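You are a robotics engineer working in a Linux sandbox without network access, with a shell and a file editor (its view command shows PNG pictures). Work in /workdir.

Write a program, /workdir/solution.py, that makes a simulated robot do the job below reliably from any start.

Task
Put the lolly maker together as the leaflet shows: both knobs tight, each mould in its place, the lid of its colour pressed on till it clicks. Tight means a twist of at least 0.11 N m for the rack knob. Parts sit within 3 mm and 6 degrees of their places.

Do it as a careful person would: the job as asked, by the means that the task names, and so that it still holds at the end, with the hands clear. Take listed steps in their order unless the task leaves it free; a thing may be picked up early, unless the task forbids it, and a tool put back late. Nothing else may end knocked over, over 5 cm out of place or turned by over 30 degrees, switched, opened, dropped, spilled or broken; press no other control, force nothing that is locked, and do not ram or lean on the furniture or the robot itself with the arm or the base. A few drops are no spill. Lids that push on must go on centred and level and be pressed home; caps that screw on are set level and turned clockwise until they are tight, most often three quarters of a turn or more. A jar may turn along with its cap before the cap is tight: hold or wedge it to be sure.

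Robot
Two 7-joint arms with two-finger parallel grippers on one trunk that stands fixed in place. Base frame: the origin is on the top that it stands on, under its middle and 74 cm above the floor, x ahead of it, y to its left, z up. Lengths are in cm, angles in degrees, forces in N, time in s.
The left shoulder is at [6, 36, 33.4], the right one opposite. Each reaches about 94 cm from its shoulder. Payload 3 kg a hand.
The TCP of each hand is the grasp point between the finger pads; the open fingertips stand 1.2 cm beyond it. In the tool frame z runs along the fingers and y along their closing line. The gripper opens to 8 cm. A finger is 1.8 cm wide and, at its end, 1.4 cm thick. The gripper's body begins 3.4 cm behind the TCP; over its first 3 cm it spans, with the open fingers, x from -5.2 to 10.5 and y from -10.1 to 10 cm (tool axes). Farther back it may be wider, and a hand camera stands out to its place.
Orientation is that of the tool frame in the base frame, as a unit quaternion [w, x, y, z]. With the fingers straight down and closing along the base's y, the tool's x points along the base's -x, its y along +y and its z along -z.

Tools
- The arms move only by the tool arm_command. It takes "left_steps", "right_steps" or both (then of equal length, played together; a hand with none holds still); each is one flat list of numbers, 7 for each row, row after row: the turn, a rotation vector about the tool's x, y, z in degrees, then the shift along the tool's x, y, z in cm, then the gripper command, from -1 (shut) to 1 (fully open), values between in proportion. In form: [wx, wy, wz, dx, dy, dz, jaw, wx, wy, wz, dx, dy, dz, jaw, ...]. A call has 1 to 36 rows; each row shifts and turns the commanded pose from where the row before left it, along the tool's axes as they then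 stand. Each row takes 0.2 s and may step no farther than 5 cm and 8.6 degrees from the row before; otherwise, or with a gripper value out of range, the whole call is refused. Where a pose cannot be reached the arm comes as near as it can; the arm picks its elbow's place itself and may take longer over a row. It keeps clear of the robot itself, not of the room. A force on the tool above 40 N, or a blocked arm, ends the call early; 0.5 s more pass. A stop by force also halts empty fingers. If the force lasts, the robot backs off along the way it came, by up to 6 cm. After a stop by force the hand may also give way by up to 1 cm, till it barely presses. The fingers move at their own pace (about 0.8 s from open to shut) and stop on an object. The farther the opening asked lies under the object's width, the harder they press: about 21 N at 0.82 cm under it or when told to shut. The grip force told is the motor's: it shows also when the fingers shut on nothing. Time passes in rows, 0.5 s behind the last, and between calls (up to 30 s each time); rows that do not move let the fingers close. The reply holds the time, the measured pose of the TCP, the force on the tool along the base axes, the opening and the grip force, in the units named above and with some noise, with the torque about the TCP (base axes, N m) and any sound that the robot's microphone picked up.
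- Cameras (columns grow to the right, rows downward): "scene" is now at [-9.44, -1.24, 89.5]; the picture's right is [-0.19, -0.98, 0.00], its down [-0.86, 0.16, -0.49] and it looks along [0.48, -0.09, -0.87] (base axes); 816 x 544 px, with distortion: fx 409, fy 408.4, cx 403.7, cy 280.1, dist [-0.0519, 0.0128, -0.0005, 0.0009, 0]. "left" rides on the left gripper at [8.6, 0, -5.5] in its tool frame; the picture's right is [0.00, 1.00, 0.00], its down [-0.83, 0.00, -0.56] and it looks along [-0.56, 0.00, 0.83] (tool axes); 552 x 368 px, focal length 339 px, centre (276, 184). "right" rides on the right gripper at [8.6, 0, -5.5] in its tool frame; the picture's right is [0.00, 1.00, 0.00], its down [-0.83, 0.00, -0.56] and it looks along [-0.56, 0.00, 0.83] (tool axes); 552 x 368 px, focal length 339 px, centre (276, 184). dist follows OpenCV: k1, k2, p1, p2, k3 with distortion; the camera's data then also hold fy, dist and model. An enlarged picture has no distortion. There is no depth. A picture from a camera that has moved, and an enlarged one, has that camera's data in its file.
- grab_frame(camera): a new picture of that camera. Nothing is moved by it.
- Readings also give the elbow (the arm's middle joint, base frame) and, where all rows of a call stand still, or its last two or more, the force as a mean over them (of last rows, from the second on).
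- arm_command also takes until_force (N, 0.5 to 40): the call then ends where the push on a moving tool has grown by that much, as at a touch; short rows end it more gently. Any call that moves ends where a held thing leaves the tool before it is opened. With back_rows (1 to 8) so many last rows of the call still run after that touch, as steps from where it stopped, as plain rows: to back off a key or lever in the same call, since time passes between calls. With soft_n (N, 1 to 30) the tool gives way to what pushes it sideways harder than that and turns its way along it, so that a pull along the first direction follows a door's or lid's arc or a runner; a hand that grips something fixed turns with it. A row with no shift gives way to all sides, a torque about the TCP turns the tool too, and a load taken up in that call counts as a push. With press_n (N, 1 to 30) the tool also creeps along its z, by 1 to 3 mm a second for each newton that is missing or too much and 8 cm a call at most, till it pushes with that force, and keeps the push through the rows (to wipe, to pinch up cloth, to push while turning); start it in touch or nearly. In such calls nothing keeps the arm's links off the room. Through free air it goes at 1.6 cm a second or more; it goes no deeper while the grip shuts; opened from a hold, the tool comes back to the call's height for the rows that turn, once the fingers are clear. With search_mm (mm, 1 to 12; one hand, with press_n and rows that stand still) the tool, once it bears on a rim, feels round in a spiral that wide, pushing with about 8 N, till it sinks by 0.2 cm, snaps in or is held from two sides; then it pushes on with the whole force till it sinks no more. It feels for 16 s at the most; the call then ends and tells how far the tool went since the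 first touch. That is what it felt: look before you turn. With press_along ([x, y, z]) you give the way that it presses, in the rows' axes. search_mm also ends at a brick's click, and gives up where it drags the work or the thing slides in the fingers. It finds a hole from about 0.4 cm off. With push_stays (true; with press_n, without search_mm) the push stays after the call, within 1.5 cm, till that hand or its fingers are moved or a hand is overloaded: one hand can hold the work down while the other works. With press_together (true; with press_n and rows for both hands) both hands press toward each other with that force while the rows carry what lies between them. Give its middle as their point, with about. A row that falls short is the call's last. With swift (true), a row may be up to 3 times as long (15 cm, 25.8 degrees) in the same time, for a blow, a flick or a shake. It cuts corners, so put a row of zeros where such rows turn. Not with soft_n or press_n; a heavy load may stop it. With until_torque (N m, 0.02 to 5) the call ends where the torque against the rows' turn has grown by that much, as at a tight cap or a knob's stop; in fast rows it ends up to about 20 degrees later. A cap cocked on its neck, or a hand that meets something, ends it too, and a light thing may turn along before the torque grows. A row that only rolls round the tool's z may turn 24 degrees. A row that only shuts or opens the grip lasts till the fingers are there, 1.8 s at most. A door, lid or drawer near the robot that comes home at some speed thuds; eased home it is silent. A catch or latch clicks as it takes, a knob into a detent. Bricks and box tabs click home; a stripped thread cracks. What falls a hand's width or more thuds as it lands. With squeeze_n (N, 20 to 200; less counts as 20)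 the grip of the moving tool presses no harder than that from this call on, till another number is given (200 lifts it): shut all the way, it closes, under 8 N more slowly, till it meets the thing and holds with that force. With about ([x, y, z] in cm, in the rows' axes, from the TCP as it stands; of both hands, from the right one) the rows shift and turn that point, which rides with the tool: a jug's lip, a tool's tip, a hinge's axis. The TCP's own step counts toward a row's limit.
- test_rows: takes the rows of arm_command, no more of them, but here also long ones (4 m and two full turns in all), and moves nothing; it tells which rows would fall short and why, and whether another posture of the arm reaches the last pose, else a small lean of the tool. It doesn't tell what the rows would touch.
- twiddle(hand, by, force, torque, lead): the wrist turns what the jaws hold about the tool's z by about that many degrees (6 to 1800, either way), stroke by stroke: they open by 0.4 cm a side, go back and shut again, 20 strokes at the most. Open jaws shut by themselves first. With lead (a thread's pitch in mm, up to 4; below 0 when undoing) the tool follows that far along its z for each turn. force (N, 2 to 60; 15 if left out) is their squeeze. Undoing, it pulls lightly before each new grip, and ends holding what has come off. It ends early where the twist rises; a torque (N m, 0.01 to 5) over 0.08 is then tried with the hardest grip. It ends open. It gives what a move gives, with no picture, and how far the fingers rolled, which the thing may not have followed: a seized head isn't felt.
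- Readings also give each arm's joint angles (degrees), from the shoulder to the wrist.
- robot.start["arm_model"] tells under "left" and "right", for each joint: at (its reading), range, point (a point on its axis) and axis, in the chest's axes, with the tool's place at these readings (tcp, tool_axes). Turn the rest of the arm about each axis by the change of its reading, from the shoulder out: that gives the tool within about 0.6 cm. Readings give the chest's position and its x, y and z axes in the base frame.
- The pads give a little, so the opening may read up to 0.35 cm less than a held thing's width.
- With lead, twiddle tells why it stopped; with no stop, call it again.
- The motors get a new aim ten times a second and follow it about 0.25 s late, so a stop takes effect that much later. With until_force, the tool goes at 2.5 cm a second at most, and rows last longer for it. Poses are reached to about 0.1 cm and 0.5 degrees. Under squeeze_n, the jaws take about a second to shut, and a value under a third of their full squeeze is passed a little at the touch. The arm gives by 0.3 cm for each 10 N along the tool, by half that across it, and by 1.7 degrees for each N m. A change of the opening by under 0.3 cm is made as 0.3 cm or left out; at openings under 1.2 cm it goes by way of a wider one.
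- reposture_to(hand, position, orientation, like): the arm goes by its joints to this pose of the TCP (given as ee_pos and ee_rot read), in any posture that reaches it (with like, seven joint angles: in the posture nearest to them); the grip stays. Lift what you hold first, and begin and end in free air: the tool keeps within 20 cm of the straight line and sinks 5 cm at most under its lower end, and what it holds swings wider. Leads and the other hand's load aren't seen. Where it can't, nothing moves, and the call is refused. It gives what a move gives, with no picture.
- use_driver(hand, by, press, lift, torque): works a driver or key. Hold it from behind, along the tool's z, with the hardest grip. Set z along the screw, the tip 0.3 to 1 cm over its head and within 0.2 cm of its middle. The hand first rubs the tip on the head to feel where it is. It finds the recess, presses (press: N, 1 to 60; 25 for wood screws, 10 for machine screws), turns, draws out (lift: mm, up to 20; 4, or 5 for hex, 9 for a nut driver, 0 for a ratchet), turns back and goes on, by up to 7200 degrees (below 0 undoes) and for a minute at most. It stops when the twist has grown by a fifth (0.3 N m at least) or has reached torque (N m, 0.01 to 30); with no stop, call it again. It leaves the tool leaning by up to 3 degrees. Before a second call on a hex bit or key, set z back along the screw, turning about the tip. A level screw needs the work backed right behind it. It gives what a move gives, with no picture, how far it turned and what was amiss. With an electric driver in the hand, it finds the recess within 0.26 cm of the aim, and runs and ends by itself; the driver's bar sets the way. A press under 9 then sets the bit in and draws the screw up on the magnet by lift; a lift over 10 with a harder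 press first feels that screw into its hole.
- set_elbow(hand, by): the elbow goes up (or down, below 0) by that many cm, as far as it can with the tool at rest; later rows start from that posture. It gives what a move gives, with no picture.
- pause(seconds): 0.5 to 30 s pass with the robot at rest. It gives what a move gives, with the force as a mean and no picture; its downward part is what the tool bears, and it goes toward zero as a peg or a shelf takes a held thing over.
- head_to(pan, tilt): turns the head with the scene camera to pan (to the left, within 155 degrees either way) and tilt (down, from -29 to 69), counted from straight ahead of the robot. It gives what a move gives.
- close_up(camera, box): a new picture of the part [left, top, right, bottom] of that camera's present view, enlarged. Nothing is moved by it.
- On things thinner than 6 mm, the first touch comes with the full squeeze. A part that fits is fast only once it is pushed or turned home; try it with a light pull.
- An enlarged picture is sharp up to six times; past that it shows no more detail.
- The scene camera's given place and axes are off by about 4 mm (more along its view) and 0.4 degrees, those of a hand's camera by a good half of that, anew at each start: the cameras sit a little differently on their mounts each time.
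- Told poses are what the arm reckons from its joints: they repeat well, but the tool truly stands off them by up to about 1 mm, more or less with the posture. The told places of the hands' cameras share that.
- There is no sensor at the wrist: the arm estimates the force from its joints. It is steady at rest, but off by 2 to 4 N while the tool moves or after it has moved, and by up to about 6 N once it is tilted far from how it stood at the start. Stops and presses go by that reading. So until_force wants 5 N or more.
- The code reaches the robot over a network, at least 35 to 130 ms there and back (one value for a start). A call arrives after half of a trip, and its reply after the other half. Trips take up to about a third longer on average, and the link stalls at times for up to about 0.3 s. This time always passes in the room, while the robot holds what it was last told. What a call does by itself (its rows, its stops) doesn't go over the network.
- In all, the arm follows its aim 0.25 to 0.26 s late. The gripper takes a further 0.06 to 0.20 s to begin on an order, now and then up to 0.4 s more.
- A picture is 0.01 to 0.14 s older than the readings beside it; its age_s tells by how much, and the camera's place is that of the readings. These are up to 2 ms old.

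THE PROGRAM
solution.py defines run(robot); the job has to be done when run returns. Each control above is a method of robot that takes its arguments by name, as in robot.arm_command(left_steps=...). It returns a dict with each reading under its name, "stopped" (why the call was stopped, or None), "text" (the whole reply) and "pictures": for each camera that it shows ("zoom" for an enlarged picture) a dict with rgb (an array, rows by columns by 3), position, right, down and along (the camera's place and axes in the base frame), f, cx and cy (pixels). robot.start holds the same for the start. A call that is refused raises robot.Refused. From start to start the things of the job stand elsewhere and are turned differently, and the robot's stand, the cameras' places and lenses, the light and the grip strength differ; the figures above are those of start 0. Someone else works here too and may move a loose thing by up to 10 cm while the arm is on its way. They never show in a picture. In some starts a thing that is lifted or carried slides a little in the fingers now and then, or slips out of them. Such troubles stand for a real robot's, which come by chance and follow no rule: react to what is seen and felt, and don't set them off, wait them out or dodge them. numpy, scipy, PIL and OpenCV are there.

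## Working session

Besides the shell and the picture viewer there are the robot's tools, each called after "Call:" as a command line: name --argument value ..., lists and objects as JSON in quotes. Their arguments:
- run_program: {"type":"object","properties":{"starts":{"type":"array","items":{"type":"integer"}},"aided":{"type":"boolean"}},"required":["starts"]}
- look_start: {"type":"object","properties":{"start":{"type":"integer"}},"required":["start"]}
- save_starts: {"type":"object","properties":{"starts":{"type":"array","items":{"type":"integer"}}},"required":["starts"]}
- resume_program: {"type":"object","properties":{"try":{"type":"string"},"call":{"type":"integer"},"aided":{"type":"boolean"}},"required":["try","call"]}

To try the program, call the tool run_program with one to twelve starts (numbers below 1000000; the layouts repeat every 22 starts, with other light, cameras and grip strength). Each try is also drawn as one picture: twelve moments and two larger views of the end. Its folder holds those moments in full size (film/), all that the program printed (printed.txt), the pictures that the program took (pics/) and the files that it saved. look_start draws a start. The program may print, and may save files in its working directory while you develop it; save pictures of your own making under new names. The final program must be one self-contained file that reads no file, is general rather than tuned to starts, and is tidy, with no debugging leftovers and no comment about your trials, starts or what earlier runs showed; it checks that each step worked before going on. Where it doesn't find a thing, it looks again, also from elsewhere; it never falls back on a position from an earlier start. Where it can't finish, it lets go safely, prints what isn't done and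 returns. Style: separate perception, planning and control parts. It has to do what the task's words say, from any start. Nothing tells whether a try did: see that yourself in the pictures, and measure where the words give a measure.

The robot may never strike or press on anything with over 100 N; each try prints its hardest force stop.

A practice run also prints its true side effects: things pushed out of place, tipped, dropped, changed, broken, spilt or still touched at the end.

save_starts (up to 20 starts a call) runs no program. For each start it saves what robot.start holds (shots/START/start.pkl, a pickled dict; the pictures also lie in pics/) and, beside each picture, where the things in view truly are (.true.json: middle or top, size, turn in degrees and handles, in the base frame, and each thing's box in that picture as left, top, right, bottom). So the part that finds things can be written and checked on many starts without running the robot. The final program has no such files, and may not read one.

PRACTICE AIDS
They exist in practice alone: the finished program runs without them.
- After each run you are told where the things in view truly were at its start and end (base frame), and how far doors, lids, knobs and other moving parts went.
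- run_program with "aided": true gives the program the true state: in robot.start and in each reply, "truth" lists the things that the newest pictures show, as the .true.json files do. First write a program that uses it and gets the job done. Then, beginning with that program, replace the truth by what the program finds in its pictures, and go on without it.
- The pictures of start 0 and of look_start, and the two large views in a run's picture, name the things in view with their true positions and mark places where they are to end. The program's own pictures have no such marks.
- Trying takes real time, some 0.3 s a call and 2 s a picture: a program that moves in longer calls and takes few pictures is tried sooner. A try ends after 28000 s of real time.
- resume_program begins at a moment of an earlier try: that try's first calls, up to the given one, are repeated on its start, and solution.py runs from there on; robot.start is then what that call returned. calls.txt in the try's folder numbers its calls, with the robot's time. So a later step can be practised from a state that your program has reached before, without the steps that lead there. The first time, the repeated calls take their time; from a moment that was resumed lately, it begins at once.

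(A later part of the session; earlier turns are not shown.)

```bash
cd /workdir && cat src/45_handler.py
```

```text
# ======================================================================
# The job: handling the things
# ======================================================================

# For each kind: how far over its seat it first meets anything, and how far over its seat it may end.
ENTRY = {"rack": STUD_TOP - POST_TOP, "knob": STUD_TOP - RACK_TOP, "mould": RACK_TOP - PLATE_TOP, "lid": 0.7}
SLACK = {"rack": 0.35, "knob": 1.1, "mould": 0.25, "lid": 0.45}
NUDGES = [(0, 0, 0), *circle(0.17, 0, 6)[[0, 3, 1, 4, 2, 5]]]
TIGHT = 0.22    # N m


class Handler:
    """Picks things up, passes them on, puts them in their places, screws and presses."""

    def __init__(self, scout, planner):
        self.scout, self.planner = scout, planner
        self.eyes, self.motion, self.arms, self.world = scout.eyes, scout.motion, scout.arms, scout.world
        self.exits = {}    # for each hand that is down among the things, the shift that takes it out again
        self.grips = {}

    def hover(self, reach):
        """Travels to where the straight way to a pose begins, and comes to rest there."""
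        self.motion.go(reach.hand, reach.q)
        if reach.hand in self.world.held:
            self.arms.rest(reach.hand)
        else:
            self.arms.set_gap(reach.hand, reach.gap)

    def advance(self, hand, goal, way, step=0.5, force=7.0):
        """Goes straight in to the goal, ready to stop at a touch; returns how far it stopped short."""
        arms = self.arms
        self.exits.setdefault(hand, (way, arms.pose(hand).p @ way))
        stopped = arms.move(hand, goal, step, until_force=force)
        self.motion.check_grip(hand)
        if not stopped:
            arms.settle(hand, goal, 0.08, 0.5)
        log("  advance", hand, "short", goal.p - arms.pose(hand).p, "force", arms.force(hand))  #DEV
        return norm(goal.p - arms.pose(hand).p)

    def enter(self, hand, goal, way):
        """Brings an empty hand to the goal."""
        self.exits[hand] = way, self.arms.pose(hand).p @ way
        self.arms.move(hand, goal.shifted(way * min(5.0, (self.arms.pose(hand).p - goal.p) @ way)), 1.5)
        if self.advance(hand, goal, way) > 0.4:
            raise Trouble(f"the {hand} hand is stopped on its way in")

    def withdraw(self, hand):
        if hand in self.exits:
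            way, level = self.exits.pop(hand)
            pose = self.arms.pose(hand)
            rise = max(level - pose.p @ way, 0.1)
            rows = self.arms.rows_to(hand, pose.shifted(min(rise, 2.0) * way), 0.5)
            rows += self.arms.rows_to(hand, pose.shifted(rise * way), 1.3, pose.shifted(min(rise, 2.0) * way))
            self.arms.play(hand, rows)
            self.motion.check_grip(hand)

    def let_go(self, hand, gap):
        self.world.held.pop(hand, None)
        self.arms.set_gap(hand, gap)
        self.withdraw(hand)

    def close_on(self, hand, width, name):
        self.arms.set_gap(hand, 0)
        log("  closed", hand, "gap", self.arms.gap(hand), "for", width, "force", self.arms.force(hand))  #DEV
        if not max(width - 0.55, EMPTY) < self.arms.gap(hand) < width + 0.7:
            self.let_go(hand, width + 1.5)
            raise Trouble(f"the {hand} hand has missed the {name}")

    def take(self, thing, reach):
        """Closes on a thing where the reach has it, and notes it as held."""
        hand, grip = reach.hand, reach.grip
        self.enter(hand, reach.tool, reach.way)
        self.close_on(hand, grip.width, thing)
        self.grips[hand] = grip
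        self.world.held[hand] = replace(thing, pose=grip.holds, views=())

    def pick(self, thing, reach, seat, shunned):
        """Lifts a loose thing and returns the hand that holds it."""
        for tries_left in (2, 1, 0):
            log("pick", thing, thing.centre, "tilt", thing.pose.tilt, reach.hand, reach.grip.use, reach.grip.lean, reach.grip.width, reach.gap, "cost", reach.cost, reach.q)  #DEV
            self.motion.park(other_hand(reach.hand))
            self.hover(reach)
            site, before = thing.pose.local(reach.tool.p), thing
            thing = self.scout.confirm(before, reach.hand, len(shunned) < 2)
            site = thing.pose(site if thing.kind == "rack" else site * Z) - before.pose(site if thing.kind == "rack" else site * Z)
            turned = norm(rotvec(before.pose.R.T @ thing.pose.R)) if thing.kind == "rack" else angle_between(thing.pose.axis, before.pose.axis)
            if not tries_left or (norm(site) < 0.35 and turned < (1.5 if thing.kind == "rack" else 4)):
                break
            reach = self.planner.pick(thing, seat, shunned)
            if not reach:
                raise Trouble(f"there is no grip on the {thing}")
        self.take(thing, replace(reach, tool=reach.tool.shifted(site)))
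        self.world.loose.remove(thing)
        self.withdraw(reach.hand)
        _TAG[0] = "held"  #DEV
        self.scout.check_held(reach.hand, [self.eyes.look(reach.hand)])
        return reach.hand

    def pass_over(self, giver):
        """Passes a thing to the other hand; False if there is no way to."""
        world, arms, taker = self.world, self.arms, other_hand(giver)
        q = self.planner.meeting(giver)
        if q is None:
            return False
        self.motion.park(taker)
        self.motion.go(giver, q)
        arms.rest(giver)
        _TAG[0] = "pass"  #DEV
        self.scout.check_held(giver, [self.eyes.look(giver)])
        for tries_left in (1, 0):
            reach = self.planner.take_over(giver, arms.joints(giver))
            if not reach:
                return False
            log("pass", arms.pose(giver).p, arms.joints(giver), reach.tool.p, reach.q, reach.cost)  #DEV
            self.hover(reach)
            self.motion.check_grip(giver)
            before = world.in_hand(giver, arms.pose(giver))
            self.scout.check_held(giver, [self.eyes.look(giver), self.eyes.look(taker, before.centre, 18)])
            thing = world.in_hand(giver, arms.pose(giver))
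            if not tries_left or angle_between(thing.pose.axis, before.pose.axis) < 6:
                break
        rot = swing(reach.tool.axis, -thing.pose.axis) @ reach.tool.R
        self.take(thing, replace(reach, tool=Pose(thing.pose(reach.grip.tool.p), rot), way=thing.pose.axis))
        tool = arms.pose(giver)
        self.exits[giver] = -tool.axis, 7 - tool.p @ tool.axis
        self.let_go(giver, arms.gap(giver) + 2.4)
        self.withdraw(taker)
        return True

    def set_down(self, hand):
        """Puts a held thing on a free part of the table and returns the place."""
        arms = self.arms
        reach = self.planner.set_down(hand, self.world.held[hand], self.grips[hand].width)
        if not reach:
            raise Trouble(f"there is no room to put the {self.world.held[hand]} down")
        log("set down", hand, reach.tool.p)  #DEV
        self.motion.park(other_hand(hand))
        self.hover(reach)
        self.advance(hand, reach.tool, Z, force=5.0)
        place = self.world.in_hand(hand, arms.pose(hand)).centre
        self.let_go(hand, reach.gap)
        return place

    def aim(self, hand, seat):
        """Looks, and returns the tool pose that puts the held thing in its seat, turned as it is now."""
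        world = self.world
        _TAG[0] = "aim"  #DEV
        view = self.eyes.look(hand)
        self.motion.check_grip(hand)
        self.scout.check_held(hand, [view])
        self.scout.check_stand(view)
        thing, target = world.in_hand(hand, self.arms.pose(hand)), world.stand.pose @ seat
        if thing.kind == "rack":
            target = target @ flat_pose(0, 0, 0, 180 * (thing.pose.R[:, 0] @ target.R[:, 0] < 0))
        else:
            target = Pose(target.p, swing(thing.pose.axis, Z) @ thing.pose.R)
        return target @ world.held[hand].pose.inverse()

    def sight_stand(self, thing, reach, seat):
        """Looks at the stand from where the hand will bring a thing that is going to block its view."""
        placing = self.planner.place(reach.hand, thing.at(reach.grip.holds), seat, reach.grip.width, thing)
        if placing:
            self.motion.park(other_hand(reach.hand))
            self.hover(placing)
            _TAG[0] = "sight"  #DEV
            self.scout.check_stand(self.eyes.look(reach.hand))

    def place(self, hand, seat):
        """Puts the held thing in its seat and lets go; False if it cannot go there with this grip."""
        world, arms = self.world, self.arms
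        for _ in range(3):
            reach = self.planner.place(hand, world.held[hand], seat, self.grips[hand].width)
            if not reach:
                return False
            log("place", hand, reach.tool.p, "tilt", 180 - reach.tool.tilt, reach.gap, "cost", reach.cost, reach.q)  #DEV
            self.motion.park(other_hand(hand))
            self.hover(reach)
            goal = self.aim(hand, seat)
            if norm(goal.p - reach.tool.p) < 0.8 and norm(rotvec(goal.R.T @ reach.tool.R)) < 6:
                break
        thing, clicks = replace(world.held[hand], pose=seat), arms.clicks
        self.lower(hand, seat, goal)
        if thing.kind == "lid":
            self.press(hand, clicks)
        self.let_go(hand, reach.gap)
        thing.fast = arms.clicks > clicks if thing.kind == "lid" else thing.kind != "knob"
        if self.scout.check_seated(thing, hand) > SLACK[thing.kind] + 0.45:
            raise Trouble(f"the {thing} sits too high")
        world.mounted.append(thing)
        return True

    def lower(self, hand, seat, goal):
        """Lowers the held thing into its seat, with a fresh look just over it and small shifts if it sticks.

        A thing that may have caught is never lifted out again, for the stand would come with it.
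        """
        arms, kind = self.arms, self.world.held[hand].kind
        over = (ENTRY[kind] + 0.7) * Z
        self.exits[hand] = Z, arms.pose(hand).p[2]
        arms.move(hand, Pose((*goal.p[:2], arms.pose(hand).p[2]), goal.R), 1.0)
        if self.advance(hand, goal.shifted(over), Z) > 0.5:
            raise Trouble(f"the {kind} meets something over its place")
        goal, start = self.aim(hand, seat), over
        for nudge in NUDGES:
            arms.settle(hand, goal.shifted(start + nudge))
            height = self.sink(hand, goal.shifted(nudge), SLACK[kind])
            if height < SLACK[kind]:
                return
            start = (height + 0.35) * Z
        if kind != "knob" and height > ENTRY[kind] - 0.3:
            raise Trouble(f"the {kind} does not go into its place")

    def sink(self, hand, goal, slack):
        """Goes down to the goal, or until the held thing bears on something twice at one height; returns that height."""
        arms, heights = self.arms, [np.inf]
        while len(heights) < 5:
            pose = arms.pose(hand)
            near = Pose((*goal.p[:2], min(goal.p[2] + slack + 0.3, pose.p[2] - 0.05)), goal.R)
            rows = arms.rows_to(hand, near, 0.35) + arms.rows_to(hand, goal.shifted(-0.1 * Z), 0.12, near)
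            arms.play(hand, rows, until_force=5.5)
            self.motion.check_grip(hand)
            heights.append(arms.pose(hand).p[2] - goal.p[2])
            log("  sunk", arms.pose(hand).p - goal.p, "force", arms.force(hand))  #DEV
            if heights[-1] < slack or heights[-1] > heights[-2] - 0.15:
                break
        return heights[-1]

    def press(self, hand, clicks):
        """Presses down, ever harder until there has been a click."""
        arms = self.arms
        for force in (12, 20, 30):
            arms.play(hand, arms.still_rows(hand, 6), press_n=force, press_along=(-arms.pose(hand).R[2]).tolist())
            log("  press", force, arms.pose(hand).p, arms.force(hand))  #DEV
            if arms.clicks > clicks:
                return

    def press_home(self, lid):
        """Takes a lid that lies in its mould by the handle and presses it on."""
        at, clicks = lid.pose((0, 0, 2.2)), self.arms.clicks
        reach = cheapest(self.planner.at_stand(hand, at, range(0, 360, 15), 3.4) for hand in HANDS)
        if not reach:
            raise Trouble(f"there is no way to the {lid}")
        self.motion.park(other_hand(reach.hand))
        self.grasp_stand(reach, at, 1.45, lid)
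        self.press(reach.hand, clicks)
        self.let_go(reach.hand, reach.gap)
        lid.fast = self.scout.check_seated(lid, reach.hand) < 0.12 or self.arms.clicks > clicks
        if not lid.fast:
            raise Trouble(f"the {lid} does not click")

    def grasp_stand(self, reach, at, width, name):
        """Closes a hand on a part of the stand."""
        self.hover(reach)
        _TAG[0] = "grasp"  #DEV
        self.scout.check_stand(self.eyes.look(reach.hand))
        self.enter(reach.hand, Pose(self.world.stand.pose(at), reach.tool.R), Z)
        self.close_on(reach.hand, width, name)

    def screw(self, knob):
        """Screws a knob down until it is tight, while the other hand holds the stand by the far end."""
        world, arms = self.world, self.arms
        at, far = knob.pose((0, 0, KNOB_HEIGHT)), vec(-knob.pose.p[0], 0, POST_TOP + 0.1)
        hand = "left" if world.stand.pose(at)[1] > world.stand.pose(far)[1] else "right"
        holder = other_hand(hand)
        hold = self.planner.at_stand(holder, far, [180.0 * (far[0] > 0)], 4.2)
        if not hold:
            raise Trouble("the stand cannot be held")
        self.motion.park(hand)
        self.grasp_stand(hold, far, 2.6, "stand")
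        reach = self.planner.at_stand(hand, at, range(0, 360, 30), 4.4, arms.joints(holder))
        if not reach:
            raise Trouble("there is no way to the knob")
        log("screw", hand, reach.q, hold.q)  #DEV
        self.grasp_stand(reach, at, 2.62, "knob")
        middle = arms.pose(hand).p
        for _ in range(7):
            stopped = arms.call("twiddle", hand=hand, by=600, lead=1.0, torque=TIGHT)
            log("  twiddled", arms.pose(hand).p - middle, arms.gap(hand), arms.force(holder), arms.joints(hand)[6])  #DEV
            if stopped:
                break
            pose = arms.pose(hand)
            arms.set_gap(hand, reach.gap)
            arms.move(hand, Pose((*middle[:2], max(pose.p[2], middle[2] - 0.1)), swing(pose.axis, -Z) @ pose.R))
        self.let_go(hand, reach.gap)
        knob.fast = self.scout.check_seated(knob, hand) < 0.33 and "twist" in (stopped or "")
        self.let_go(holder, hold.gap)
        if not knob.fast:
            raise Trouble("the knob is not down and tight")
```

```bash
cd /workdir && cat src/50_job.py
```

```text
# ======================================================================
# The job: the leaflet's steps
# ======================================================================

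@dataclass(eq=False)
class Step:
    kind: str
    colour: str
    seat: Pose      # in the stand's frame
    name: str
    failures: int = 0
    shunned: list = field(default_factory=list)    # the tool poses of grips that came to nothing

    def takes(self, thing):
        return (thing.kind, thing.colour) == (self.kind, self.colour)


def leaflet_steps(plan):
    places = [f"{row} {column}" for row in ("back", "front") for column in ("left", "middle", "right")]
    steps = [Step("rack", "blue", Pose((0, 0, POST_TOP)), "the rack")]
    steps += [Step("knob", "blue", Pose((*stud, RACK_TOP)), f"the {side} knob") for stud, side in zip(STUDS, ("left", "right"))]
    for kind, z in (("mould", PLATE_TOP), ("lid", PLATE_TOP + MOULD_HEIGHT)):
        steps += [Step(kind, colour, Pose((*seat, z)), f"the {colour} {kind} at the {place}")
                  for colour, seat, place in zip(plan, SEATS, places)]
    return steps


class Job:
    PATIENCE = 8    # failures allowed in one step

    def __init__(self, robot):
        self.arms, self.world = Arms(robot), World()
        self.motion = Motion(self.arms, self.world)
        self.scout, self.planner = Scout(Eyes(self.arms), self.motion), Planner(self.motion)
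        self.handler = Handler(self.scout, self.planner)
        self.steps, self.doubtful = [], None

    def left_to_do(self):
        seated = [self.world.seated(step.kind, step.seat) for step in self.steps]
        return [step for step, thing in zip(self.steps, seated) if not (thing and thing.fast)]

    def run(self):
        self.scout.get_bearings()
        self.steps = leaflet_steps(self.scout.plan)
        self.survey()
        for _ in range(3):
            if not self.work_through():
                return
            _TAG[0] = "audit"  #DEV
            self.survey([self.world.stand.centre + 5 * Z])
            log("AUDIT", [step.name for step in self.left_to_do()])  #DEV

    def work_through(self):
        """Does the steps that are left, in their order; False if there are none, or if one keeps failing."""
        if not self.left_to_do():
            return False
        while self.left_to_do():
            step = self.left_to_do()[0]
            log("STEP", step.name)  #DEV
            try:
                self.work_on(step)
            except MISHAPS as trouble:
                print(f"Trouble with {step.name}: {trouble}.")
                log("TROUBLE", trouble, "" if isinstance(trouble, Trouble) else __import__("traceback").format_exc())  #DEV
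                step.failures += 1
                if step.failures > self.PATIENCE:
                    return False
                self.recover(step)
        return True

    def work_on(self, step):
        """Takes one step a stage further."""
        world, handler = self.world, self.handler
        seated = world.seated(step.kind, step.seat)
        if world.held:
            self.deliver(step, next(iter(world.held)))
        elif seated:
            self.doubtful = world.on_stand(seated).centre
            (handler.screw if step.kind == "knob" else handler.press_home)(seated)
        else:
            self.fetch(step)

    def fetch(self, step):
        """Picks up the easiest part for a step, or else something that is in the way of one."""
        world, planner = self.world, self.planner
        things = [thing for thing in world.loose if step.takes(thing)]
        choices = [(thing, planner.pick(thing, shunned=step.shunned), None)
                   for thing in world.loose if world.is_on_stand(thing) and thing not in things]
        if not any(reach for _, reach, _ in choices):
            choices = [(thing, planner.pick(thing, step.seat, step.shunned), step.seat) for thing in things]
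        if not any(reach for _, reach, _ in choices):
            choices = [(other, planner.pick(other, shunned=step.shunned), None)
                       for thing in things for other in planner.in_the_way(thing)]
        choices = [choice for choice in choices if choice[1]]
        self.doubtful = things[0].centre if things else None
        if not choices:
            raise Trouble(f"there is no grip on any {step.kind} for it" if things else f"no {step.kind} for it is to be found")
        thing, reach, seat = min(choices, key=lambda choice: choice[1].cost - 30 * world.is_on_stand(choice[0]))
        if thing.kind == "rack" and seat:
            self.doubtful = world.stand.centre
            self.handler.sight_stand(thing, reach, seat)
        self.doubtful = thing.centre
        try:
            hand = self.handler.pick(thing, reach, seat, step.shunned)
        except Trouble:
            step.shunned.append(reach.tool)
            raise
        self.doubtful = None
        if seat is None:
            self.put_aside(step, hand)

    def deliver(self, step, hand):
        """Brings a held thing to its place, by way of the other hand or of the table if its grip asks for that."""
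        handler, held = self.handler, self.world.held[hand]
        use = handler.grips[hand].use if step.takes(held) else MOVE
        self.doubtful = self.world.stand.pose(step.seat.p)
        if not ((use == PLACE and handler.place(hand, step.seat)) or (use == PASS and handler.pass_over(hand))):
            self.put_aside(step, hand)

    def put_aside(self, step, hand):
        step.failures += 1
        self.survey([self.handler.set_down(hand)])
        if step.failures > self.PATIENCE:
            raise Trouble("the parts have been moved about too often")

    def clear_hands(self):
        """Takes the hands out from among the things; an empty one opens first."""
        for hand in HANDS:
            try:
                self.motion.check_grip(hand)
                if hand in self.handler.exits and hand not in self.world.held:
                    self.arms.set_gap(hand, max(self.arms.gap(hand) + 1.2, 4 * (self.arms.jaw[hand] + 1)))
                self.handler.withdraw(hand)
            except Trouble as trouble:
                print(f"While clearing the hands: {trouble}.")

    def survey(self, doubtful=(), thorough=False):
        """Looks round, and notes any loose part that turns out to sit in its place."""
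        world = self.world
        self.scout.survey(doubtful, thorough)
        for step, thing in itertools.product(self.steps, list(world.loose)):
            off = (world.stand.pose @ step.seat).local(thing.pose.p)
            if (step.takes(thing) and not world.seated(step.kind, step.seat) and thing.pose.tilt < 8
                    and norm(off[:2]) < 0.4 and abs(off[2]) < SLACK[step.kind] + 0.15):
                world.loose.remove(thing)
                world.mounted.append(Thing(step.kind, step.colour, step.seat, fast=step.kind in ("rack", "mould")))

    def recover(self, step):
        self.clear_hands()
        lost = not any(map(step.takes, [*self.world.loose, *self.world.held.values()])) and step.failures > 1
        try:
            self.survey([] if self.doubtful is None else [self.doubtful], lost)
        except MISHAPS as trouble:
            print(f"While looking round: {trouble}.")
            log("TROUBLE looking", trouble, "" if isinstance(trouble, Trouble) else __import__("traceback").format_exc())  #DEV

    def finish(self):
        """Puts down whatever is still held and takes the hands well clear."""
        self.clear_hands()
        for hand in HANDS:
            try:
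                if hand in self.world.held:
                    self.handler.set_down(hand)
                self.motion.park(hand)
            except Trouble as trouble:
                print(f"While finishing: {trouble}.")


def run(robot):
    job = Job(robot)
    _begin(robot, job)  #DEV
    try:
        job.run()
    except MISHAPS as trouble:
        print(f"Giving up: {trouble}.")
        log("GIVING UP", __import__("traceback").format_exc())  #DEV
    job.finish()
    left = [step.name for step in job.left_to_do()] if job.steps else ["the whole job"]
    print(f"Not done: {', '.join(left)}." if left else "The lolly maker is put together.")
```

```bash
cd /workdir && cat src/00_base.py src/05_things.py src/15_world.py
```

```text
"""Puts the lolly maker together: rack, two knobs, six moulds, six lids.

Lengths are in cm, angles in degrees and forces in N, in the robot's base frame.
The file has five parts: geometry, perception, planning, control and the job.
"""
import copy
import itertools
from dataclasses import dataclass, field, replace
from functools import cached_property

import cv2
import numpy as np
from scipy import ndimage
from scipy.linalg import block_diag
from scipy.spatial.transform import Rotation

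# ======================================================================
# Geometry
# ======================================================================

X, Y, Z = np.eye(3)
HANDS = ("left", "right")


class Trouble(Exception):
    """A step did not work; the caller may look again and retry."""


MISHAPS = (Trouble, ValueError, IndexError, cv2.error)    # the latter come of pictures that show too little


def vec(*values):
    return np.array(values, float)


def norm(v):
    return np.linalg.norm(v, axis=-1)


def unit(v):
    return v / np.maximum(norm(v), 1e-9)[..., None]


def turn(axis, degrees):
    return Rotation.from_rotvec(np.multiply(axis, degrees), degrees=True).as_matrix()


def rotvec(rot):
    return Rotation.from_matrix(rot).as_rotvec(degrees=True)


def angle_between(a, b):
    return np.degrees(np.arccos(np.clip(np.sum(unit(a) * unit(b), -1), -1, 1)))


def swing(a, b):
    """The shortest rotation that takes direction a to direction b."""
    return turn(unit(np.cross(a, b) + 1e-9 * X), angle_between(a, b))


def direction(heading, tilt=90.0):
    """The unit vector that leans from the vertical by tilt, toward heading."""
    return turn(Z, heading) @ turn(Y, tilt) @ Z


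def heading_of(v):
    return np.degrees(np.arctan2(v[1], v[0]))


class Pose:
    """A rigid placement: position p and rotation matrix R."""

    def __init__(self, p=(0, 0, 0), R=np.eye(3)):
        self.p, self.R = np.array(p, float), np.array(R, float)

    def __matmul__(self, other):
        return Pose(self.p + self.R @ other.p, self.R @ other.R)

    def __call__(self, points):
        return np.asarray(points) @ self.R.T + self.p

    def local(self, points):
        return (np.asarray(points) - self.p) @ self.R

    def inverse(self):
        return Pose(-self.R.T @ self.p, self.R.T)

    def shifted(self, by):
        return Pose(self.p + by, self.R)

    @property
    def axis(self):
        return self.R[:, 2]

    @property
    def yaw(self):
        return heading_of(self.R[:, 0])

    @property
    def tilt(self):
        return angle_between(self.axis, Z)


def flat_pose(x, y, z, yaw):
    return Pose((x, y, z), turn(Z, yaw))


def axis_pose(p, axis):
    """The pose with its z along the axis and its y level."""
    return Pose(p, turn(Z, heading_of(axis)) @ turn(Y, angle_between(axis, Z)))


def pointing_down(yaw, pitch=0.0):
    """Tool rotation with the fingers down and the hand's camera looking toward yaw."""
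    return turn(Z, yaw) @ np.diag([-1.0, 1.0, -1.0]) @ turn(Y, pitch)


class Solid:
    @cached_property
    def bounds(self):
        corners = self.corners()
        return corners.min(0), corners.max(0)


class Box(Solid):
    def __init__(self, pose, half):
        self.pose, self.half = pose, np.array(half, float)
        self.reach = norm(self.half)

    def moved(self, by):
        return Box(by @ self.pose, self.half)

    def distance(self, points):
        over = np.abs(self.pose.local(points)) - self.half
        return norm(np.maximum(over, 0)) + np.minimum(over.max(-1), 0)

    def corners(self):
        return self.pose(np.array(list(itertools.product((-1, 1), repeat=3))) * self.half)

    def surface(self, spacing):
        ticks = [np.linspace(-h, h, int(np.ceil(2 * h / spacing)) + 1) for h in self.half]
        grid = np.stack(np.meshgrid(*ticks), -1).reshape(-1, 3)
        return self.pose(grid[(np.abs(grid) > self.half - 1e-6).any(1)])


class Cone(Solid):
    """A truncated cone along its pose's z, from (z0, r0) to (z1, r1)."""

    def __init__(self, pose, z0, r0, z1, r1):
        self.pose, self.ends = pose, (z0, r0, z1, r1)
        self.reach = np.hypot(max(abs(z0), abs(z1)), max(r0, r1))

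    def moved(self, by):
        return Cone(by @ self.pose, *self.ends)

    def distance(self, points):
        z0, r0, z1, r1 = self.ends
        q = self.pose.local(points)
        side = norm(q[..., :2]) - np.interp(q[..., 2], (z0, z1), (r0, r1))
        end = np.maximum(z0 - q[..., 2], q[..., 2] - z1)
        return np.hypot(np.maximum(side, 0), np.maximum(end, 0)) + np.minimum(np.maximum(side, end), 0)

    def corners(self, count=24):
        z0, r0, z1, r1 = self.ends
        return self.pose(np.vstack([circle(r0, z0, count), circle(r1, z1, count)]))

    def surface(self, spacing):
        z0, r0, z1, r1 = self.ends
        rings = np.linspace((r0, z0), (r1, z1), int((z1 - z0) / spacing) + 2)
        return self.pose(np.vstack([circle(r, z, int(7 * r / spacing) + 4) for r, z in rings]))


def circle(radius, z, count, centre=(0, 0)):
    a = np.arange(count) * 2 * np.pi / count
    return np.stack([centre[0] + radius * np.cos(a), centre[1] + radius * np.sin(a), np.full(count, z)], 1)


def box_between(low, high):
    low, high = vec(*low), vec(*high)
    return Box(Pose((low + high) / 2), np.abs(high - low) / 2)


def distance_to(solids, points, limit=12.0):
    """Signed distance from each point to the nearest of the solids, up to the limit."""
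    flat = np.reshape(points, (-1, 3))
    best, low, high = np.full(len(flat), float(limit)), flat.min(0), flat.max(0)
    x, y, z = flat.T.copy()
    for solid in solids:
        start, end = solid.bounds[0] - limit, solid.bounds[1] + limit
        if (start < high).all() and (end > low).all():
            near = np.flatnonzero((z < end[2]) & (x > start[0]) & (x < end[0]) & (y > start[1]) & (y < end[1]))
            best[near] = np.minimum(best[near], solid.distance(flat[near]))
    return best.reshape(np.shape(points)[:-1])


# The gripper, in its tool frame.
CAMERA_AT = vec(8.6, 0, -5.5)
CAMERA_PITCH = 34.16
FINGERTIP = 1.2
EMPTY = 0.12    # an opening under this holds nothing
HAND_BODY = [
    box_between((-2.0, -10.1, -3.4), (2.0, 10.1, -12.0)),
    box_between((-5.2, -1.5, -4.5), (-2.0, 1.5, -8.1)),
    Box(Pose((8.9, 0, -6.75), turn(Y, -CAMERA_PITCH)), (1.2, 1.5, 1.2)),
    Box(Pose((5.1, 0, -8.4), turn(Y, -22)), (3.0, 0.5, 0.5)),
]


def finger_boxes(gap):
    return [box_between((-x, side * (gap / 2 + inner), z0), (x, side * (gap / 2 + outer), z1))
            for side in (-1, 1)
            for x, inner, outer, z0, z1 in ((0.9, 0.0, 1.45, FINGERTIP, -0.6),
                                            (1.0, 0.8, 1.95, -0.75, -1.5),
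                                            (1.05, 1.1, 2.55, -1.7, -3.4))]


def hand_boxes(tool, gap, body=True):
    return [box.moved(tool) for box in finger_boxes(gap) + HAND_BODY * body]


# The things of the job, each in its own frame.
HOME = Pose()
COLOURS = ("red", "yellow", "green")
PLATE_TOP, POST_TOP, STUD_TOP, RACK_THICK = 0.8, 4.0, 6.0, 0.8
RACK_TOP = POST_TOP + RACK_THICK
STUDS = [(-10.8, 0.0), (10.8, 0.0)]
SEATS = [(x, y) for y in (2.9, -2.9) for x in (-5.6, 0.0, 5.6)]
BORE = 1.66
MOULD_HEIGHT, KNOB_HEIGHT, KNOB_CHAMFER, HANDLE_TOP, STICK_END = 6.6, 1.5, 0.3, 3.4, -4.8
TRAY_TOP, TRAY_HALF, TRAY_RIM, HOLDER_TOP = 0.8, vec(13.5, 13.0), 0.8, 5.6
CLUTTER_TOP = HOLDER_TOP + HANDLE_TOP + 0.8
LEAFLET_SIZE, LEAFLET_LEAN = (42.0, 29.7), 30.0
LEAFLET_FACE = Pose((0, 0, 0.5), turn(X, 90 - LEAFLET_LEAN))


def upright_at(x, y):
    return Pose((x, y, 0))


SOLIDS = {
    "mould": [Cone(HOME, 0, 1.3, MOULD_HEIGHT, 1.75)],
    "lid": [Cone(HOME, 0.4, 0.73, HANDLE_TOP, 0.73), Cone(HOME, 0, 2.1, 0.4, 2.1), Cone(HOME, -0.6, 1.42, 0, 1.52),
            box_between((-0.5, -0.2, STICK_END), (0.5, 0.2, -0.6))],
    "knob": [Cone(HOME, KNOB_CHAMFER, 1.31, KNOB_HEIGHT, 1.31), Cone(HOME, 0, 0.75, KNOB_CHAMFER, 1.31)],
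    "rack": [box_between((-8.4, -5.4, 0), (8.4, 5.4, RACK_THICK)), box_between((-10.8, -1.2, 0), (10.8, 1.2, RACK_THICK)),
             *(Cone(upright_at(*at), 0, 1.34, RACK_THICK, 1.34) for at in STUDS)],
    "stand": [box_between((-12.5, -5.8, 0), (12.5, 5.8, PLATE_TOP)),
              *(Cone(upright_at(*at), PLATE_TOP, 1.1, POST_TOP, 0.9) for at in STUDS),
              *(Cone(upright_at(*at), POST_TOP, 0.3, STUD_TOP, 0.3) for at in STUDS)],
    "tray": [box_between((*-TRAY_HALF, 0), (*TRAY_HALF, TRAY_TOP))],
    "holders": [box_between((-10.0, y - 1.6, TRAY_TOP), (10.0, y + 1.6, HOLDER_TOP)) for y in (0.0, 7.5)],
    "leaflet": [box_between((-21.0, 0, -0.4), (21.0, 29.7, 0)).moved(LEAFLET_FACE),
                box_between((-21.0, 0, 0), (21.0, 18.8, 0.5)), box_between((-15.0, 8.0, 0), (15.0, 17.0, 14.0))],
}
SKIN = {kind: np.vstack([solid.surface(0.6) for solid in SOLIDS[kind]]) for kind in ("mould", "lid", "knob", "rack")}
MIDDLE = {"mould": MOULD_HEIGHT / 2, "lid": -0.7, "knob": KNOB_HEIGHT / 2}


@dataclass(eq=False)
class Thing:
    kind: str
    colour: str
    pose: Pose
    views: tuple = ()    # the views in which it was found
    fast: bool = False    # screwed tight, or clicked on

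    @property
    def solids(self):
        return [solid.moved(self.pose) for solid in SOLIDS[self.kind]]

    @property
    def centre(self):
        return self.pose((0, 0, MIDDLE.get(self.kind, 0)))

    def at(self, pose):
        return replace(self, pose=pose)

    def __str__(self):
        return f"{self.colour} {self.kind}" if self.colour in COLOURS else self.kind


def solids_of(things):
    return [solid for thing in things for solid in thing.solids]


class World:
    """What is known, at present, about the things on the table."""

    def __init__(self):
        self.table = self.stand = self.leaflet = None
        self.fixtures = []    # the trays and the holders
        self.loose = []       # the rack and the parts that wait their turn
        self.mounted = []     # what has been put on the stand, in the stand's frame
        self.held = {}        # what each hand holds, in its tool frame
        self.ceiling = LEAFLET_FACE((0, LEAFLET_SIZE[1], 0))[2] + 0.8    # the arms travel above this height

    def on_stand(self, thing):
        return thing.at(self.stand.pose @ thing.pose)

    @property
    def standing(self):
        """Everything but the loose and the held things."""
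        return [thing for thing in (self.leaflet, self.stand) if thing] + self.fixtures + [*map(self.on_stand, self.mounted)]

    def others(self, thing=None):
        return [other for other in self.standing + self.loose if other is not thing]

    def in_hand(self, hand, tool):
        return self.held[hand].at(tool @ self.held[hand].pose)

    def is_on_stand(self, thing):
        return bool((np.abs(self.stand.pose.local(thing.centre))[:2] < SOLIDS["stand"][0].half[:2] + 1).all())

    def seated(self, kind, seat):
        return next((thing for thing in self.mounted if thing.kind == kind and norm(thing.pose.p - seat.p) < 2), None)

    def count(self, kind, colour=None):
        return sum(thing.kind == kind and colour in (None, thing.colour)
                   for thing in (*self.loose, *self.mounted, *self.held.values()))
```

```bash
cd /workdir && cat src/20_kin.py src/30_control.py src/32_motion.py src/35_eyes.py
```

```text
# ======================================================================
# Planning: kinematics, clearance and paths
# ======================================================================

class Chain:
    """Kinematics and outline of one arm, on batches of joint angles."""

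    EASY = vec(0, 0, 0, 115, 0, 65, -20)

    def __init__(self, model, chest):
        self.at = vec(*model["at"])
        self.low, self.high = np.array(model["range"], float).T
        self.axes = unit(np.array(model["axis"], float))
        self.points = np.array(model["point"], float) + chest
        self.tool = Pose(vec(*model["tcp"]) + chest, Rotation.from_matrix(np.transpose(model["tool_axes"])).as_matrix())
        self.cross = np.array([np.cross(np.eye(3), a) for a in self.axes])
        self.shoulder = self.points[0]
        self.link, self.centres, self.radii = map(np.array, zip(*self._outline()))

    def _outline(self):
        """Balls that cover the arm, as (link, centre, radius)."""
        p, a = self.points, self.axes
        forearm = a[4] * np.sign(a[4] @ (p[4] - p[3]))
        below_elbow = p[4] - forearm * ((p[4] - p[3]) @ forearm)
        inward = -a[5] * np.sign(a[5][1] * p[0][1])    # the arms are mirror images
        runs = [(0, p[0] * (1, 1, 0) + 5 * Z, p[0] - 12 * Z, 4, 7.5),
                (1, p[1] - 6 * a[1], p[1] + 6 * a[1], 3, 7.0),
                (2, p[1] + 0.3 * (p[2] - p[1]), p[2] + 0.2 * (p[1] - p[2]), 4, 6.8),
                (3, p[3] - 5.5 * a[3], p[3] + 5.5 * a[3], 3, 6.5),
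                (4, below_elbow + 3 * forearm, below_elbow + 17 * forearm, 4, 6.5),
                (5, p[4] - 15 * forearm + 4 * inward, p[4] + 7 * inward, 4, 5.5),
                (5, p[4] - 15 * forearm, p[4], 3, 5.3),
                (6, self.tool((0, 0, -23)), self.tool((0, 0, -15)), 3, 5.0),
                (7, self.tool((0, -7, -9.5)), self.tool((0, 7, -9.5)), 4, 4.0),
                (7, self.tool((0, -8.3, -5.3)), self.tool((0, 8.3, -5.3)), 6, 2.9),
                (7, self.tool((-3.8, 0, -6.3)), self.tool((8.9, 0, -6.8)), 2, 2.5),
                (7, self.tool((0, -4.8, -0.7)), self.tool((0, 4.8, -0.7)), 5, 2.1)]
        return [(link, centre, radius) for link, start, end, count, radius in runs
                for centre in np.linspace(start, end, count)]

    def _motions(self, q):
        """How each link has moved from the model's posture: rotations and shifts."""
        angle = np.radians(np.atleast_2d(q) - self.at)[:, :, None, None]
        own = np.eye(3) + np.sin(angle) * self.cross + (1 - np.cos(angle)) * (self.cross @ self.cross)
        rots, shifts = [np.broadcast_to(np.eye(3), own[:, 0].shape)], [np.zeros((len(own), 3))]
        for i in range(7):
            rots.append(rots[i] @ own[:, i])
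            shifts.append(shifts[i] + (rots[i] - rots[i + 1]) @ self.points[i])
        return np.stack(rots, 1), np.stack(shifts, 1)

    def tools(self, q):
        rots, shifts = self._motions(q)
        return rots[:, 7] @ self.tool.p + shifts[:, 7], rots[:, 7] @ self.tool.R

    def pose(self, q):
        p, rot = self.tools(q)
        return Pose(p[0], rot[0])

    def balls(self, q):
        rots, shifts = self._motions(q)
        return np.einsum("nbij,bj->nbi", rots[:, self.link], self.centres) + shifts[:, self.link]

    def margin(self, q):
        """Degrees to the nearest joint limit, or to the stretched elbow."""
        return np.minimum(np.minimum(q - self.low, self.high - q).min(-1), q[..., 3] - 30)

    def solve(self, p, rot, q, rounds=40, relax=0.25):
        """Inverse kinematics from the seeds q; spare freedom goes into staying off the limits."""
        q = np.array(q, float)
        low, high = self.low + 1.5, self.high - 1.5
        low[3] = 31.0
        for k in range(rounds + 1):
            rots, shifts = self._motions(q)
            tcp = rots[:, 7] @ self.tool.p + shifts[:, 7]
            twist = Rotation.from_matrix(rot @ np.swapaxes(rots[:, 7] @ self.tool.R, 1, 2)).as_rotvec()
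            error = np.hstack([(p - tcp) / 30, twist])
            if k == rounds:
                return q, (norm(error[:, :3]) < 0.002) & (norm(twist) < 0.005)
            axes = np.einsum("njab,jb->nja", rots[:, :7], self.axes)
            points = np.einsum("njab,jb->nja", rots[:, :7], self.points) + shifts[:, :7]
            jac = np.concatenate([np.cross(axes, tcp[:, None] - points) / 30, axes], 2)
            room = np.minimum(q - low, high - q)
            give = np.clip(room / 6, 0.15, 1)[:, :, None]
            push = (np.exp((low - q) / 12) - np.exp((q - high) / 12)) + np.radians(self.EASY - q) * 0.08
            push *= relax * (k < rounds - 6)
            wanted = error - np.einsum("nja,nj->na", jac, push)
            normal = np.swapaxes(jac, 1, 2) @ (give * jac) + 4e-4 * np.eye(6)
            step = (give * jac @ np.linalg.solve(normal, wanted[..., None]))[..., 0] + push
            step /= np.maximum(1, np.abs(step).max(1, keepdims=True) / 0.45)
            q = np.clip(q + np.degrees(step), low, high)

    def shifted(self, q, by):
        """The postures that carry on from q when the tool is shifted, and whether they do."""
        p, rot = self.tools(q)
        after, solved = self.solve(p + by, rot, np.atleast_2d(q), rounds=16, relax=0.03)
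        return after, solved & (np.abs(after - q).max(1) < 60)

    def seeds(self, p, rot, now):
        """Starting postures for the inverse kinematics, several for each tool pose."""
        wrist = p - 20.7 * rot[:, :, 2] - self.shoulder
        bearing = np.degrees(np.arctan2(wrist[:, 1], wrist[:, 0])) * self.axes[0][2]
        seeds = [np.tile(now, (len(p), 1))]
        for roll, swung in ((-160, 0), (-45, 0), (70, 0), (-45, 70), (-45, -70)):
            seed = np.tile(vec(0, abs(swung) / 2, swung, 115 + abs(swung) / 2, -swung / 2, 65, roll), (len(p), 1))
            seed[:, 0] = bearing - swung
            seeds.append(seed)
        return np.stack(seeds, 1)


MAST = [Cone(axis_pose((0, 0, 0), Z), 0, 6.0, 8, 6.0), Cone(axis_pose((0, 0, 0), unit(vec(-0.15, 0, 1))), 0, 5.0, 95, 5.0)]


class Space:
    """What one arm has to keep clear of while the other one stands still."""

    def __init__(self, chain, solids, ceiling, other_chain, other_q, load=None):
        self.chain, self.solids, self.ceiling = chain, list(solids) + MAST, ceiling
        self.other, self.other_arm = other_chain.balls(other_q)[0], other_chain.link < 7
        self.other_radii = other_chain.radii + 3.0 * (other_chain.link < 5)
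        self.load = np.zeros((0, 4)) if load is None else balls_round(load)

    def rooms(self, q, travelling=True):
        """For each posture, the least room (cm) round the arm and its height over the ceiling.

        When the arm is not travelling, the gripper and its load are left to a finer check.
        """
        chain, link = self.chain, self.chain.link
        balls, radii, arm, hand = chain.balls(q), chain.radii, (link >= 2) & (link < 7), link == 7
        shunned = self.other_arm | travelling
        robot = np.min([self._apart(balls[:, link >= 5], radii[link >= 5], balls[:, link <= 2], radii[link <= 2]) + 1.5,
                        self._apart(balls[:, arm], radii[arm], self.other[None], self.other_radii),
                        self._apart(balls[:, hand], radii[hand], self.other[None, shunned], self.other_radii[shunned])], 0)
        balls, radii = balls[:, arm | (hand & travelling)], radii[arm | (hand & travelling)]
        if travelling:
            p, rot = chain.tools(q)
            balls = np.concatenate([balls, p[:, None] + self.load[:, :3] @ np.swapaxes(rot, 1, 2)], 1)
            radii = np.concatenate([radii, self.load[:, 3]])
        room, height = (distance_to(self.solids, balls, 14) - radii).min(1), (balls[..., 2] - radii).min(1)
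        return np.array([np.min([room, robot, height], 0), height - self.ceiling * travelling])

    @staticmethod
    def _apart(a, a_radii, b, b_radii):
        square = (a * a).sum(-1)[:, :, None] + (b * b).sum(-1)[:, None] - 2 * a @ np.swapaxes(b, 1, 2)
        return (np.sqrt(np.maximum(square, 0)) - a_radii[:, None] - b_radii).min((1, 2))

    def postures(self, poses, now, travelling=True):
        """Postures for the tool poses: for each, the index of its pose, its joint angles and its cost."""
        chain = self.chain
        p, rot = np.array([pose.p for pose in poses]), np.array([pose.R for pose in poses])
        seeds = chain.seeds(p, rot, now)
        index = np.repeat(np.arange(len(poses)), seeds.shape[1])
        q, solved = chain.solve(p[index], rot[index], seeds.reshape(-1, 7))
        _, distinct = np.unique(np.column_stack([index, np.rint(q / 25)])[solved], axis=0, return_index=True)
        index, q = index[solved][distinct], q[solved][distinct]
        cost = self.cost(q, now, travelling) if len(q) else np.zeros(0)
        usable = np.isfinite(cost)
        return index[usable], q[usable], cost[usable]

    def cost(self, q, now, travelling=True):
        room, margin = self.rooms(q, travelling).min(0), self.chain.margin(q)
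        cost = (12 / (margin + 1) + 3 / np.maximum(room, 0.1) + np.abs(q - now) @ vec(1, 1, 1, 1, 1, 1, 0.6) / 400
                + np.maximum(np.abs(q[:, [2, 4]]) - 60, 0).sum(1) / 100
                + np.maximum(q[:, 0] + q[:, 2] * np.cos(np.radians(q[:, 1])) - 30, 0) / 35)
        return np.where((room > 1.0) & (margin > 2.5), cost, np.inf)

    def path(self, start, goal, wanted=2.5):
        """Waypoints from one posture to another, or None."""
        ends = self.rooms(np.array([start, goal])).T - 0.2

        def is_free(a, b):
            steps = np.linspace(a, b, int(np.abs(b - a).max() / 2.5) + 2)
            eased = [end[:, None] + np.abs(steps - q).max(1) / 12 for end, q in zip(ends, (start, goal))]
            return (self.rooms(steps) >= np.minimum(wanted, np.minimum(*eased))).all()

        if len(self.load):
            route = self._straight(start, goal, is_free)
            if route:
                return route[1:]
        route = [start, goal] if is_free(start, goal) else self._straight(start, goal, is_free)
        route = route or self._explore(start, goal, is_free)
        if route is None:
            return None
        short = [route[0]]
        while len(route) > 1:
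            route = route[max(k for k in range(1, len(route)) if k == 1 or is_free(route[0], route[k])):]
            short.append(route[0])
        return short[1:]

    def _straight(self, start, goal, is_free):
        """Tries to take the tool along the straight line, then along ever higher arches."""
        ends = self.chain.tools(np.array([start, goal]))[0]
        count = int(norm(ends[1] - ends[0]) / 20 + np.abs(goal - start)[:6].max() / 70) + 1
        for rise in (0, 2, 5, 9, 14, 22):
            postures, places = np.linspace(start, goal, count + 1), np.linspace(*ends, count + 1)
            vias, _ = self.chain.shifted(postures, places + rise * Z - self.chain.tools(postures)[0])
            for route in ([start, *vias[1:-1], goal], [start, *vias, goal]):
                if all(is_free(a, b) for a, b in itertools.pairwise(route)):
                    return route
        return None

    def _explore(self, start, goal, is_free):
        """Grows a tree of free moves from both ends until they meet."""
        random = np.random.default_rng(0)
        low = np.maximum(np.minimum(start, goal) - 45, self.chain.low + 4)
        high = np.minimum(np.maximum(start, goal) + 45, self.chain.high - 4)
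        trees = [[[start]], [[goal]]]
        for k in range(800):
            grown, waiting = trees[k % 2], trees[1 - k % 2]
            aim = random.uniform(low, high)
            branch = min(grown, key=lambda b: norm(b[-1] - aim))
            new = branch[-1] + unit(aim - branch[-1]) * min(45, norm(aim - branch[-1]))
            if is_free(branch[-1], new):
                grown.append(branch + [new])
                facing = min(waiting, key=lambda b: norm(b[-1] - new))
                if is_free(new, facing[-1]):
                    return (grown[-1] + facing[::-1])[::1 if k % 2 == 0 else -1]
        return None


def balls_round(thing):
    """Balls (x, y, z, radius) that cover a held thing."""
    if thing.kind == "rack":
        balls = [(x, y, 0.4, 1.4) for x in np.linspace(-7.5, 7.5, 7) for y in np.linspace(-4.5, 4.5, 5)]
        balls += [(*stud, 0.4, 1.5) for stud in STUDS]
    else:
        balls = [(0, 0, z, radius) for z, radius in {"mould": ((1, 1.7), (3.3, 1.8), (5.6, 2.0)), "knob": ((0.75, 1.5),),
                                                     "lid": ((-4.2, 0.8), (-2.5, 0.8), (0.2, 2.1), (2.6, 1.1))}[thing.kind]]
    balls = np.array(balls, float)
    return np.column_stack([thing.pose(balls[:, :3]), balls[:, 3]])


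def viewing(target, heading, elevation, distance):
    """The tool pose at which the hand's camera looks down on the target from that distance."""
    rot = pointing_down(heading, elevation - 90 + CAMERA_PITCH)
    return Pose(target - direction(heading, 90 + elevation) * distance - rot @ CAMERA_AT, rot)


def viewpoints(target, distance, earlier, solids):
    """Tool poses for a look at the target, and a cost for each: clear lines unlike the earlier ones are cheap."""
    ways = [(heading, elevation) for heading in range(0, 360, 30) for elevation in (48, 60, 72, 86)]
    poses = [viewing(target, heading, elevation, distance) for heading, elevation in ways]
    costs = []
    for pose, (_, elevation) in zip(poses, ways):
        eye = pose(CAMERA_AT)
        apart = min([angle_between(eye - target, view.pose.p - target) for view in earlier], default=90)
        costs.append(abs(elevation - 64) / 15 + max(50 - apart, 0) / 8
                     + 8 * hidden_by(solids, target + circle(0.8, 0.5, 4), eye).mean())
    return poses, np.array(costs)


# ======================================================================
# Control
# ======================================================================

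def other_hand(hand):
    return HANDS[1 - HANDS.index(hand)]


class Arms:
    """Moves the two arms and keeps their latest readings."""

    def __init__(self, robot):
        self.robot, self.reply = robot, robot.start
        chest = vec(*robot.start["chest position"])
        self.chains = {hand: Chain(robot.start["arm_model"][hand], chest) for hand in HANDS}
        self.clicks = 0
        self.jaw = {hand: min(self.gap(hand) / 4 - 1, 1.0) for hand in HANDS}

    def pose(self, hand):
        w, x, y, z = self.reply[f"{hand}_ee_rot"]
        return Pose(self.reply[f"{hand}_ee_pos"], Rotation.from_quat((x, y, z, w)).as_matrix())

    def joints(self, hand):
        return vec(*self.reply[f"{hand}_joint angles"])

    def gap(self, hand):
        return self.reply[f"{hand}_finger_gap"]

    def force(self, hand):
        return vec(*self.reply[f"{hand}_contact_force"])

    def call(self, name, **arguments):
        """Runs one control and returns why it stopped early, if it did."""
        try:
            reply = getattr(self.robot, name)(**arguments)
        except self.robot.Refused as refusal:
            raise Trouble(f"{name} was refused: {refusal}") from None
        self.reply = reply
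        self.clicks += any(sound in str(reply.get("heard")) for sound in ("snap", "click"))
        _T[0] = reply["t"]; _extra = {k: v for k, v in reply.items() if k not in self.robot.start and not any(w in k for w in ("joints allow", "truth", "mean", "stopped", "stops so far"))}  #DEV
        if reply["stopped"] or _extra: log("   ", name, "STOP" if reply["stopped"] else "", (reply["stopped"] or "").split(";")[0], _extra or "")  #DEV
        return reply["stopped"]

    def rows_to(self, hand, goal, step, start=None, turn_step=6.0):
        """Rows along the straight line from the start, or the present pose, to the goal."""
        start = start or self.pose(hand)
        whole_turn, whole_shift = rotvec(start.R.T @ goal.R), goal.p - start.p
        count = int(max(1, np.ceil(norm(whole_shift) / step), np.ceil(norm(whole_turn) / turn_step)))
        return [[*(whole_turn / count), *(whole_shift / count @ start.R @ turn(whole_turn, k / count)), self.jaw[hand]]
                for k in range(count)]

    def still_rows(self, hand, count):
        return [[0, 0, 0, 0, 0, 0, self.jaw[hand]]] * count

    def rest(self, hand):
        return self.play(hand, self.still_rows(hand, 1))

    def play(self, hand, rows, **options):
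        for first in range(0, len(rows), 36):
            steps = [float(value) for row in rows[first:first + 36] for value in row]
            stopped = self.call("arm_command", **{f"{hand}_steps": steps}, **options)
            if stopped:
                return stopped
        return None

    def move(self, hand, goal, step=2.0, **options):
        return self.play(hand, self.rows_to(hand, goal, step), **options)

    def trace(self, hand, poses, step=2.0):
        legs = itertools.pairwise([self.pose(hand), *poses])
        return self.play(hand, [row for start, goal in legs for row in self.rows_to(hand, goal, step, start)])

    def settle(self, hand, goal, within=0.04, degrees=0.2):
        """Trims the pose with small moves until it is the goal."""
        for _ in range(4):
            pose = self.pose(hand)
            if norm(goal.p - pose.p) < within and norm(rotvec(pose.R.T @ goal.R)) < degrees:
                break
            self.play(hand, self.rows_to(hand, goal, 1.0) + self.still_rows(hand, 1))

    def set_gap(self, hand, gap):
        self.jaw[hand] = float(np.clip(gap / 4 - 1, -1, 1))
        self.rest(hand)

    def take_posture(self, hand, q):
        """Goes by the joints, in pieces short enough to keep to the straight way between two postures."""
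        chain, start = self.chains[hand], self.joints(hand)
        pieces = int(np.max(np.abs(q - start) / (35, 30, 45, 35, 60, 45, 120))) + 1
        for before, via in itertools.pairwise(np.linspace(start, q, pieces + 1)):
            pose = chain.pose(via)
            x, y, z, w = Rotation.from_matrix(pose.R).as_quat().tolist()
            try:
                stopped = self.call("reposture_to", hand=hand, position=pose.p.tolist(), orientation=[w, x, y, z],
                                    like=via.tolist())
            except Trouble:
                log("    reposture refused", self.joints(hand), via, str(__import__("sys").exc_info()[1])[-110:])  #DEV
                stopped = self.trace(hand, [chain.pose(step) for step in np.linspace(before, via, 4)[1:]])
            if np.abs(self.joints(hand) - via).max() > 15: log("    posture differs", via, self.joints(hand))  #DEV
            if stopped:
                return stopped
        return None


class Motion:
    """Takes the arms round the things on the table."""

    PARKED = vec(-30, -15, 0, 105, 0, 88, -20)

    def __init__(self, arms, world):
        self.arms, self.world = arms, world

    def space(self, hand, other_q=None, load=None):
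        """The room for one arm, with the other one where it is or at other_q."""
        other, chains, world = other_hand(hand), self.arms.chains, self.world
        other_q = self.arms.joints(other) if other_q is None else other_q
        things = world.others()
        if other in world.held:
            things.append(world.held[other].at(chains[other].pose(other_q) @ world.held[other].pose))
        return Space(chains[hand], solids_of(things), world.ceiling, chains[other], other_q, load or world.held.get(hand))

    def check_grip(self, hand):
        if hand in self.world.held and self.arms.gap(hand) < EMPTY:
            raise Trouble(f"the {self.world.held.pop(hand)} slipped out of the {hand} hand")

    def go(self, hand, q):
        """Moves one arm to a posture."""
        arms = self.arms
        goal = arms.chains[hand].pose(q)
        for _ in range(3):
            path = self.space(hand).path(arms.joints(hand), q)
            if path is None:
                raise Trouble(f"the {hand} arm finds no way")
            stopped = next(filter(None, (arms.take_posture(hand, via) for via in path)), None)
            self.check_grip(hand)
            if stopped and "force" in stopped:
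                raise Trouble(f"the {hand} arm met something on its way")
            pose = arms.pose(hand)
            if norm(pose.p - goal.p) < 0.7 and norm(rotvec(pose.R.T @ goal.R)) < 3:
                return
        raise Trouble(f"the {hand} arm does not arrive")

    def park(self, hand):
        if np.abs(self.arms.joints(hand) - self.PARKED).max() > 8:
            self.go(hand, self.PARKED)

    def choices(self, hand, poses, costs):
        """The cost and posture of each way to any of the tool poses, the cheapest first, with the other arm parked."""
        index, q, effort = self.space(hand, self.PARKED).postures(poses, self.arms.joints(hand))
        return sorted(zip(np.take(costs, index) + effort, q), key=lambda choice: choice[0])


class Eyes:
    """Takes the pictures."""

    def __init__(self, arms):
        self.arms = arms
        self.cameras = {name: Camera(name, 0.6 if name == "scene" else 0.25) for name in ("scene", *HANDS)}

    def look(self, name, at=None, width=None):
        """A view from a camera; with at and width, enlarged to show that many cm round that point."""
        robot = self.arms.robot
        if at is None:
            picture = robot.grab_frame(camera=name)["pictures"][name]
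        else:
            picture = robot.close_up(camera=name, box=self._box(name, at, width))["pictures"]["zoom"]
        view = View(picture, self.cameras[name])
        mask = self._robot_outline(name)
        view.mask_robot(*mask)
        _keep(view, picture, name, ([(b.pose.p, b.pose.R, b.half) for b in mask[0]], *mask[1:]))  #DEV
        return view

    def _box(self, name, at, width):
        lens = self.arms.robot.start["pictures"][name]
        eye = self.arms.pose(name) @ CAMERA_IN_TOOL if name in HANDS else told_pose(lens)
        size, point = vec(*lens["rgb"].shape[1::-1]), eye.local(at)
        scale = lens["f"] / max(point[2], 1.0)
        half = size / 2 * np.clip(scale * width / size[0], 1 / 6, 1)
        middle = np.clip(vec(lens["cx"], lens["cy"]) + scale * point[:2], half, size - half)
        return [*map(float, middle - half), *map(float, middle + half)]

    def _robot_outline(self, name):
        """The boxes and balls that cover what a camera may see of the robot."""
        arms, boxes = self.arms, []
        centres, radii = [MAST[1].pose((0, 0, z)) for z in range(0, 80, 4)], [4.5] * 20
        for hand, chain in arms.chains.items():
            shown = chain.link < (4 if hand == name else 7)
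            boxes += hand_boxes(arms.pose(hand), arms.gap(hand), body=hand != name)
            centres += list(chain.balls(arms.joints(hand))[0, shown])
            radii += list(chain.radii[shown] + 1.2 * (hand != name))
        return boxes, centres, radii
```

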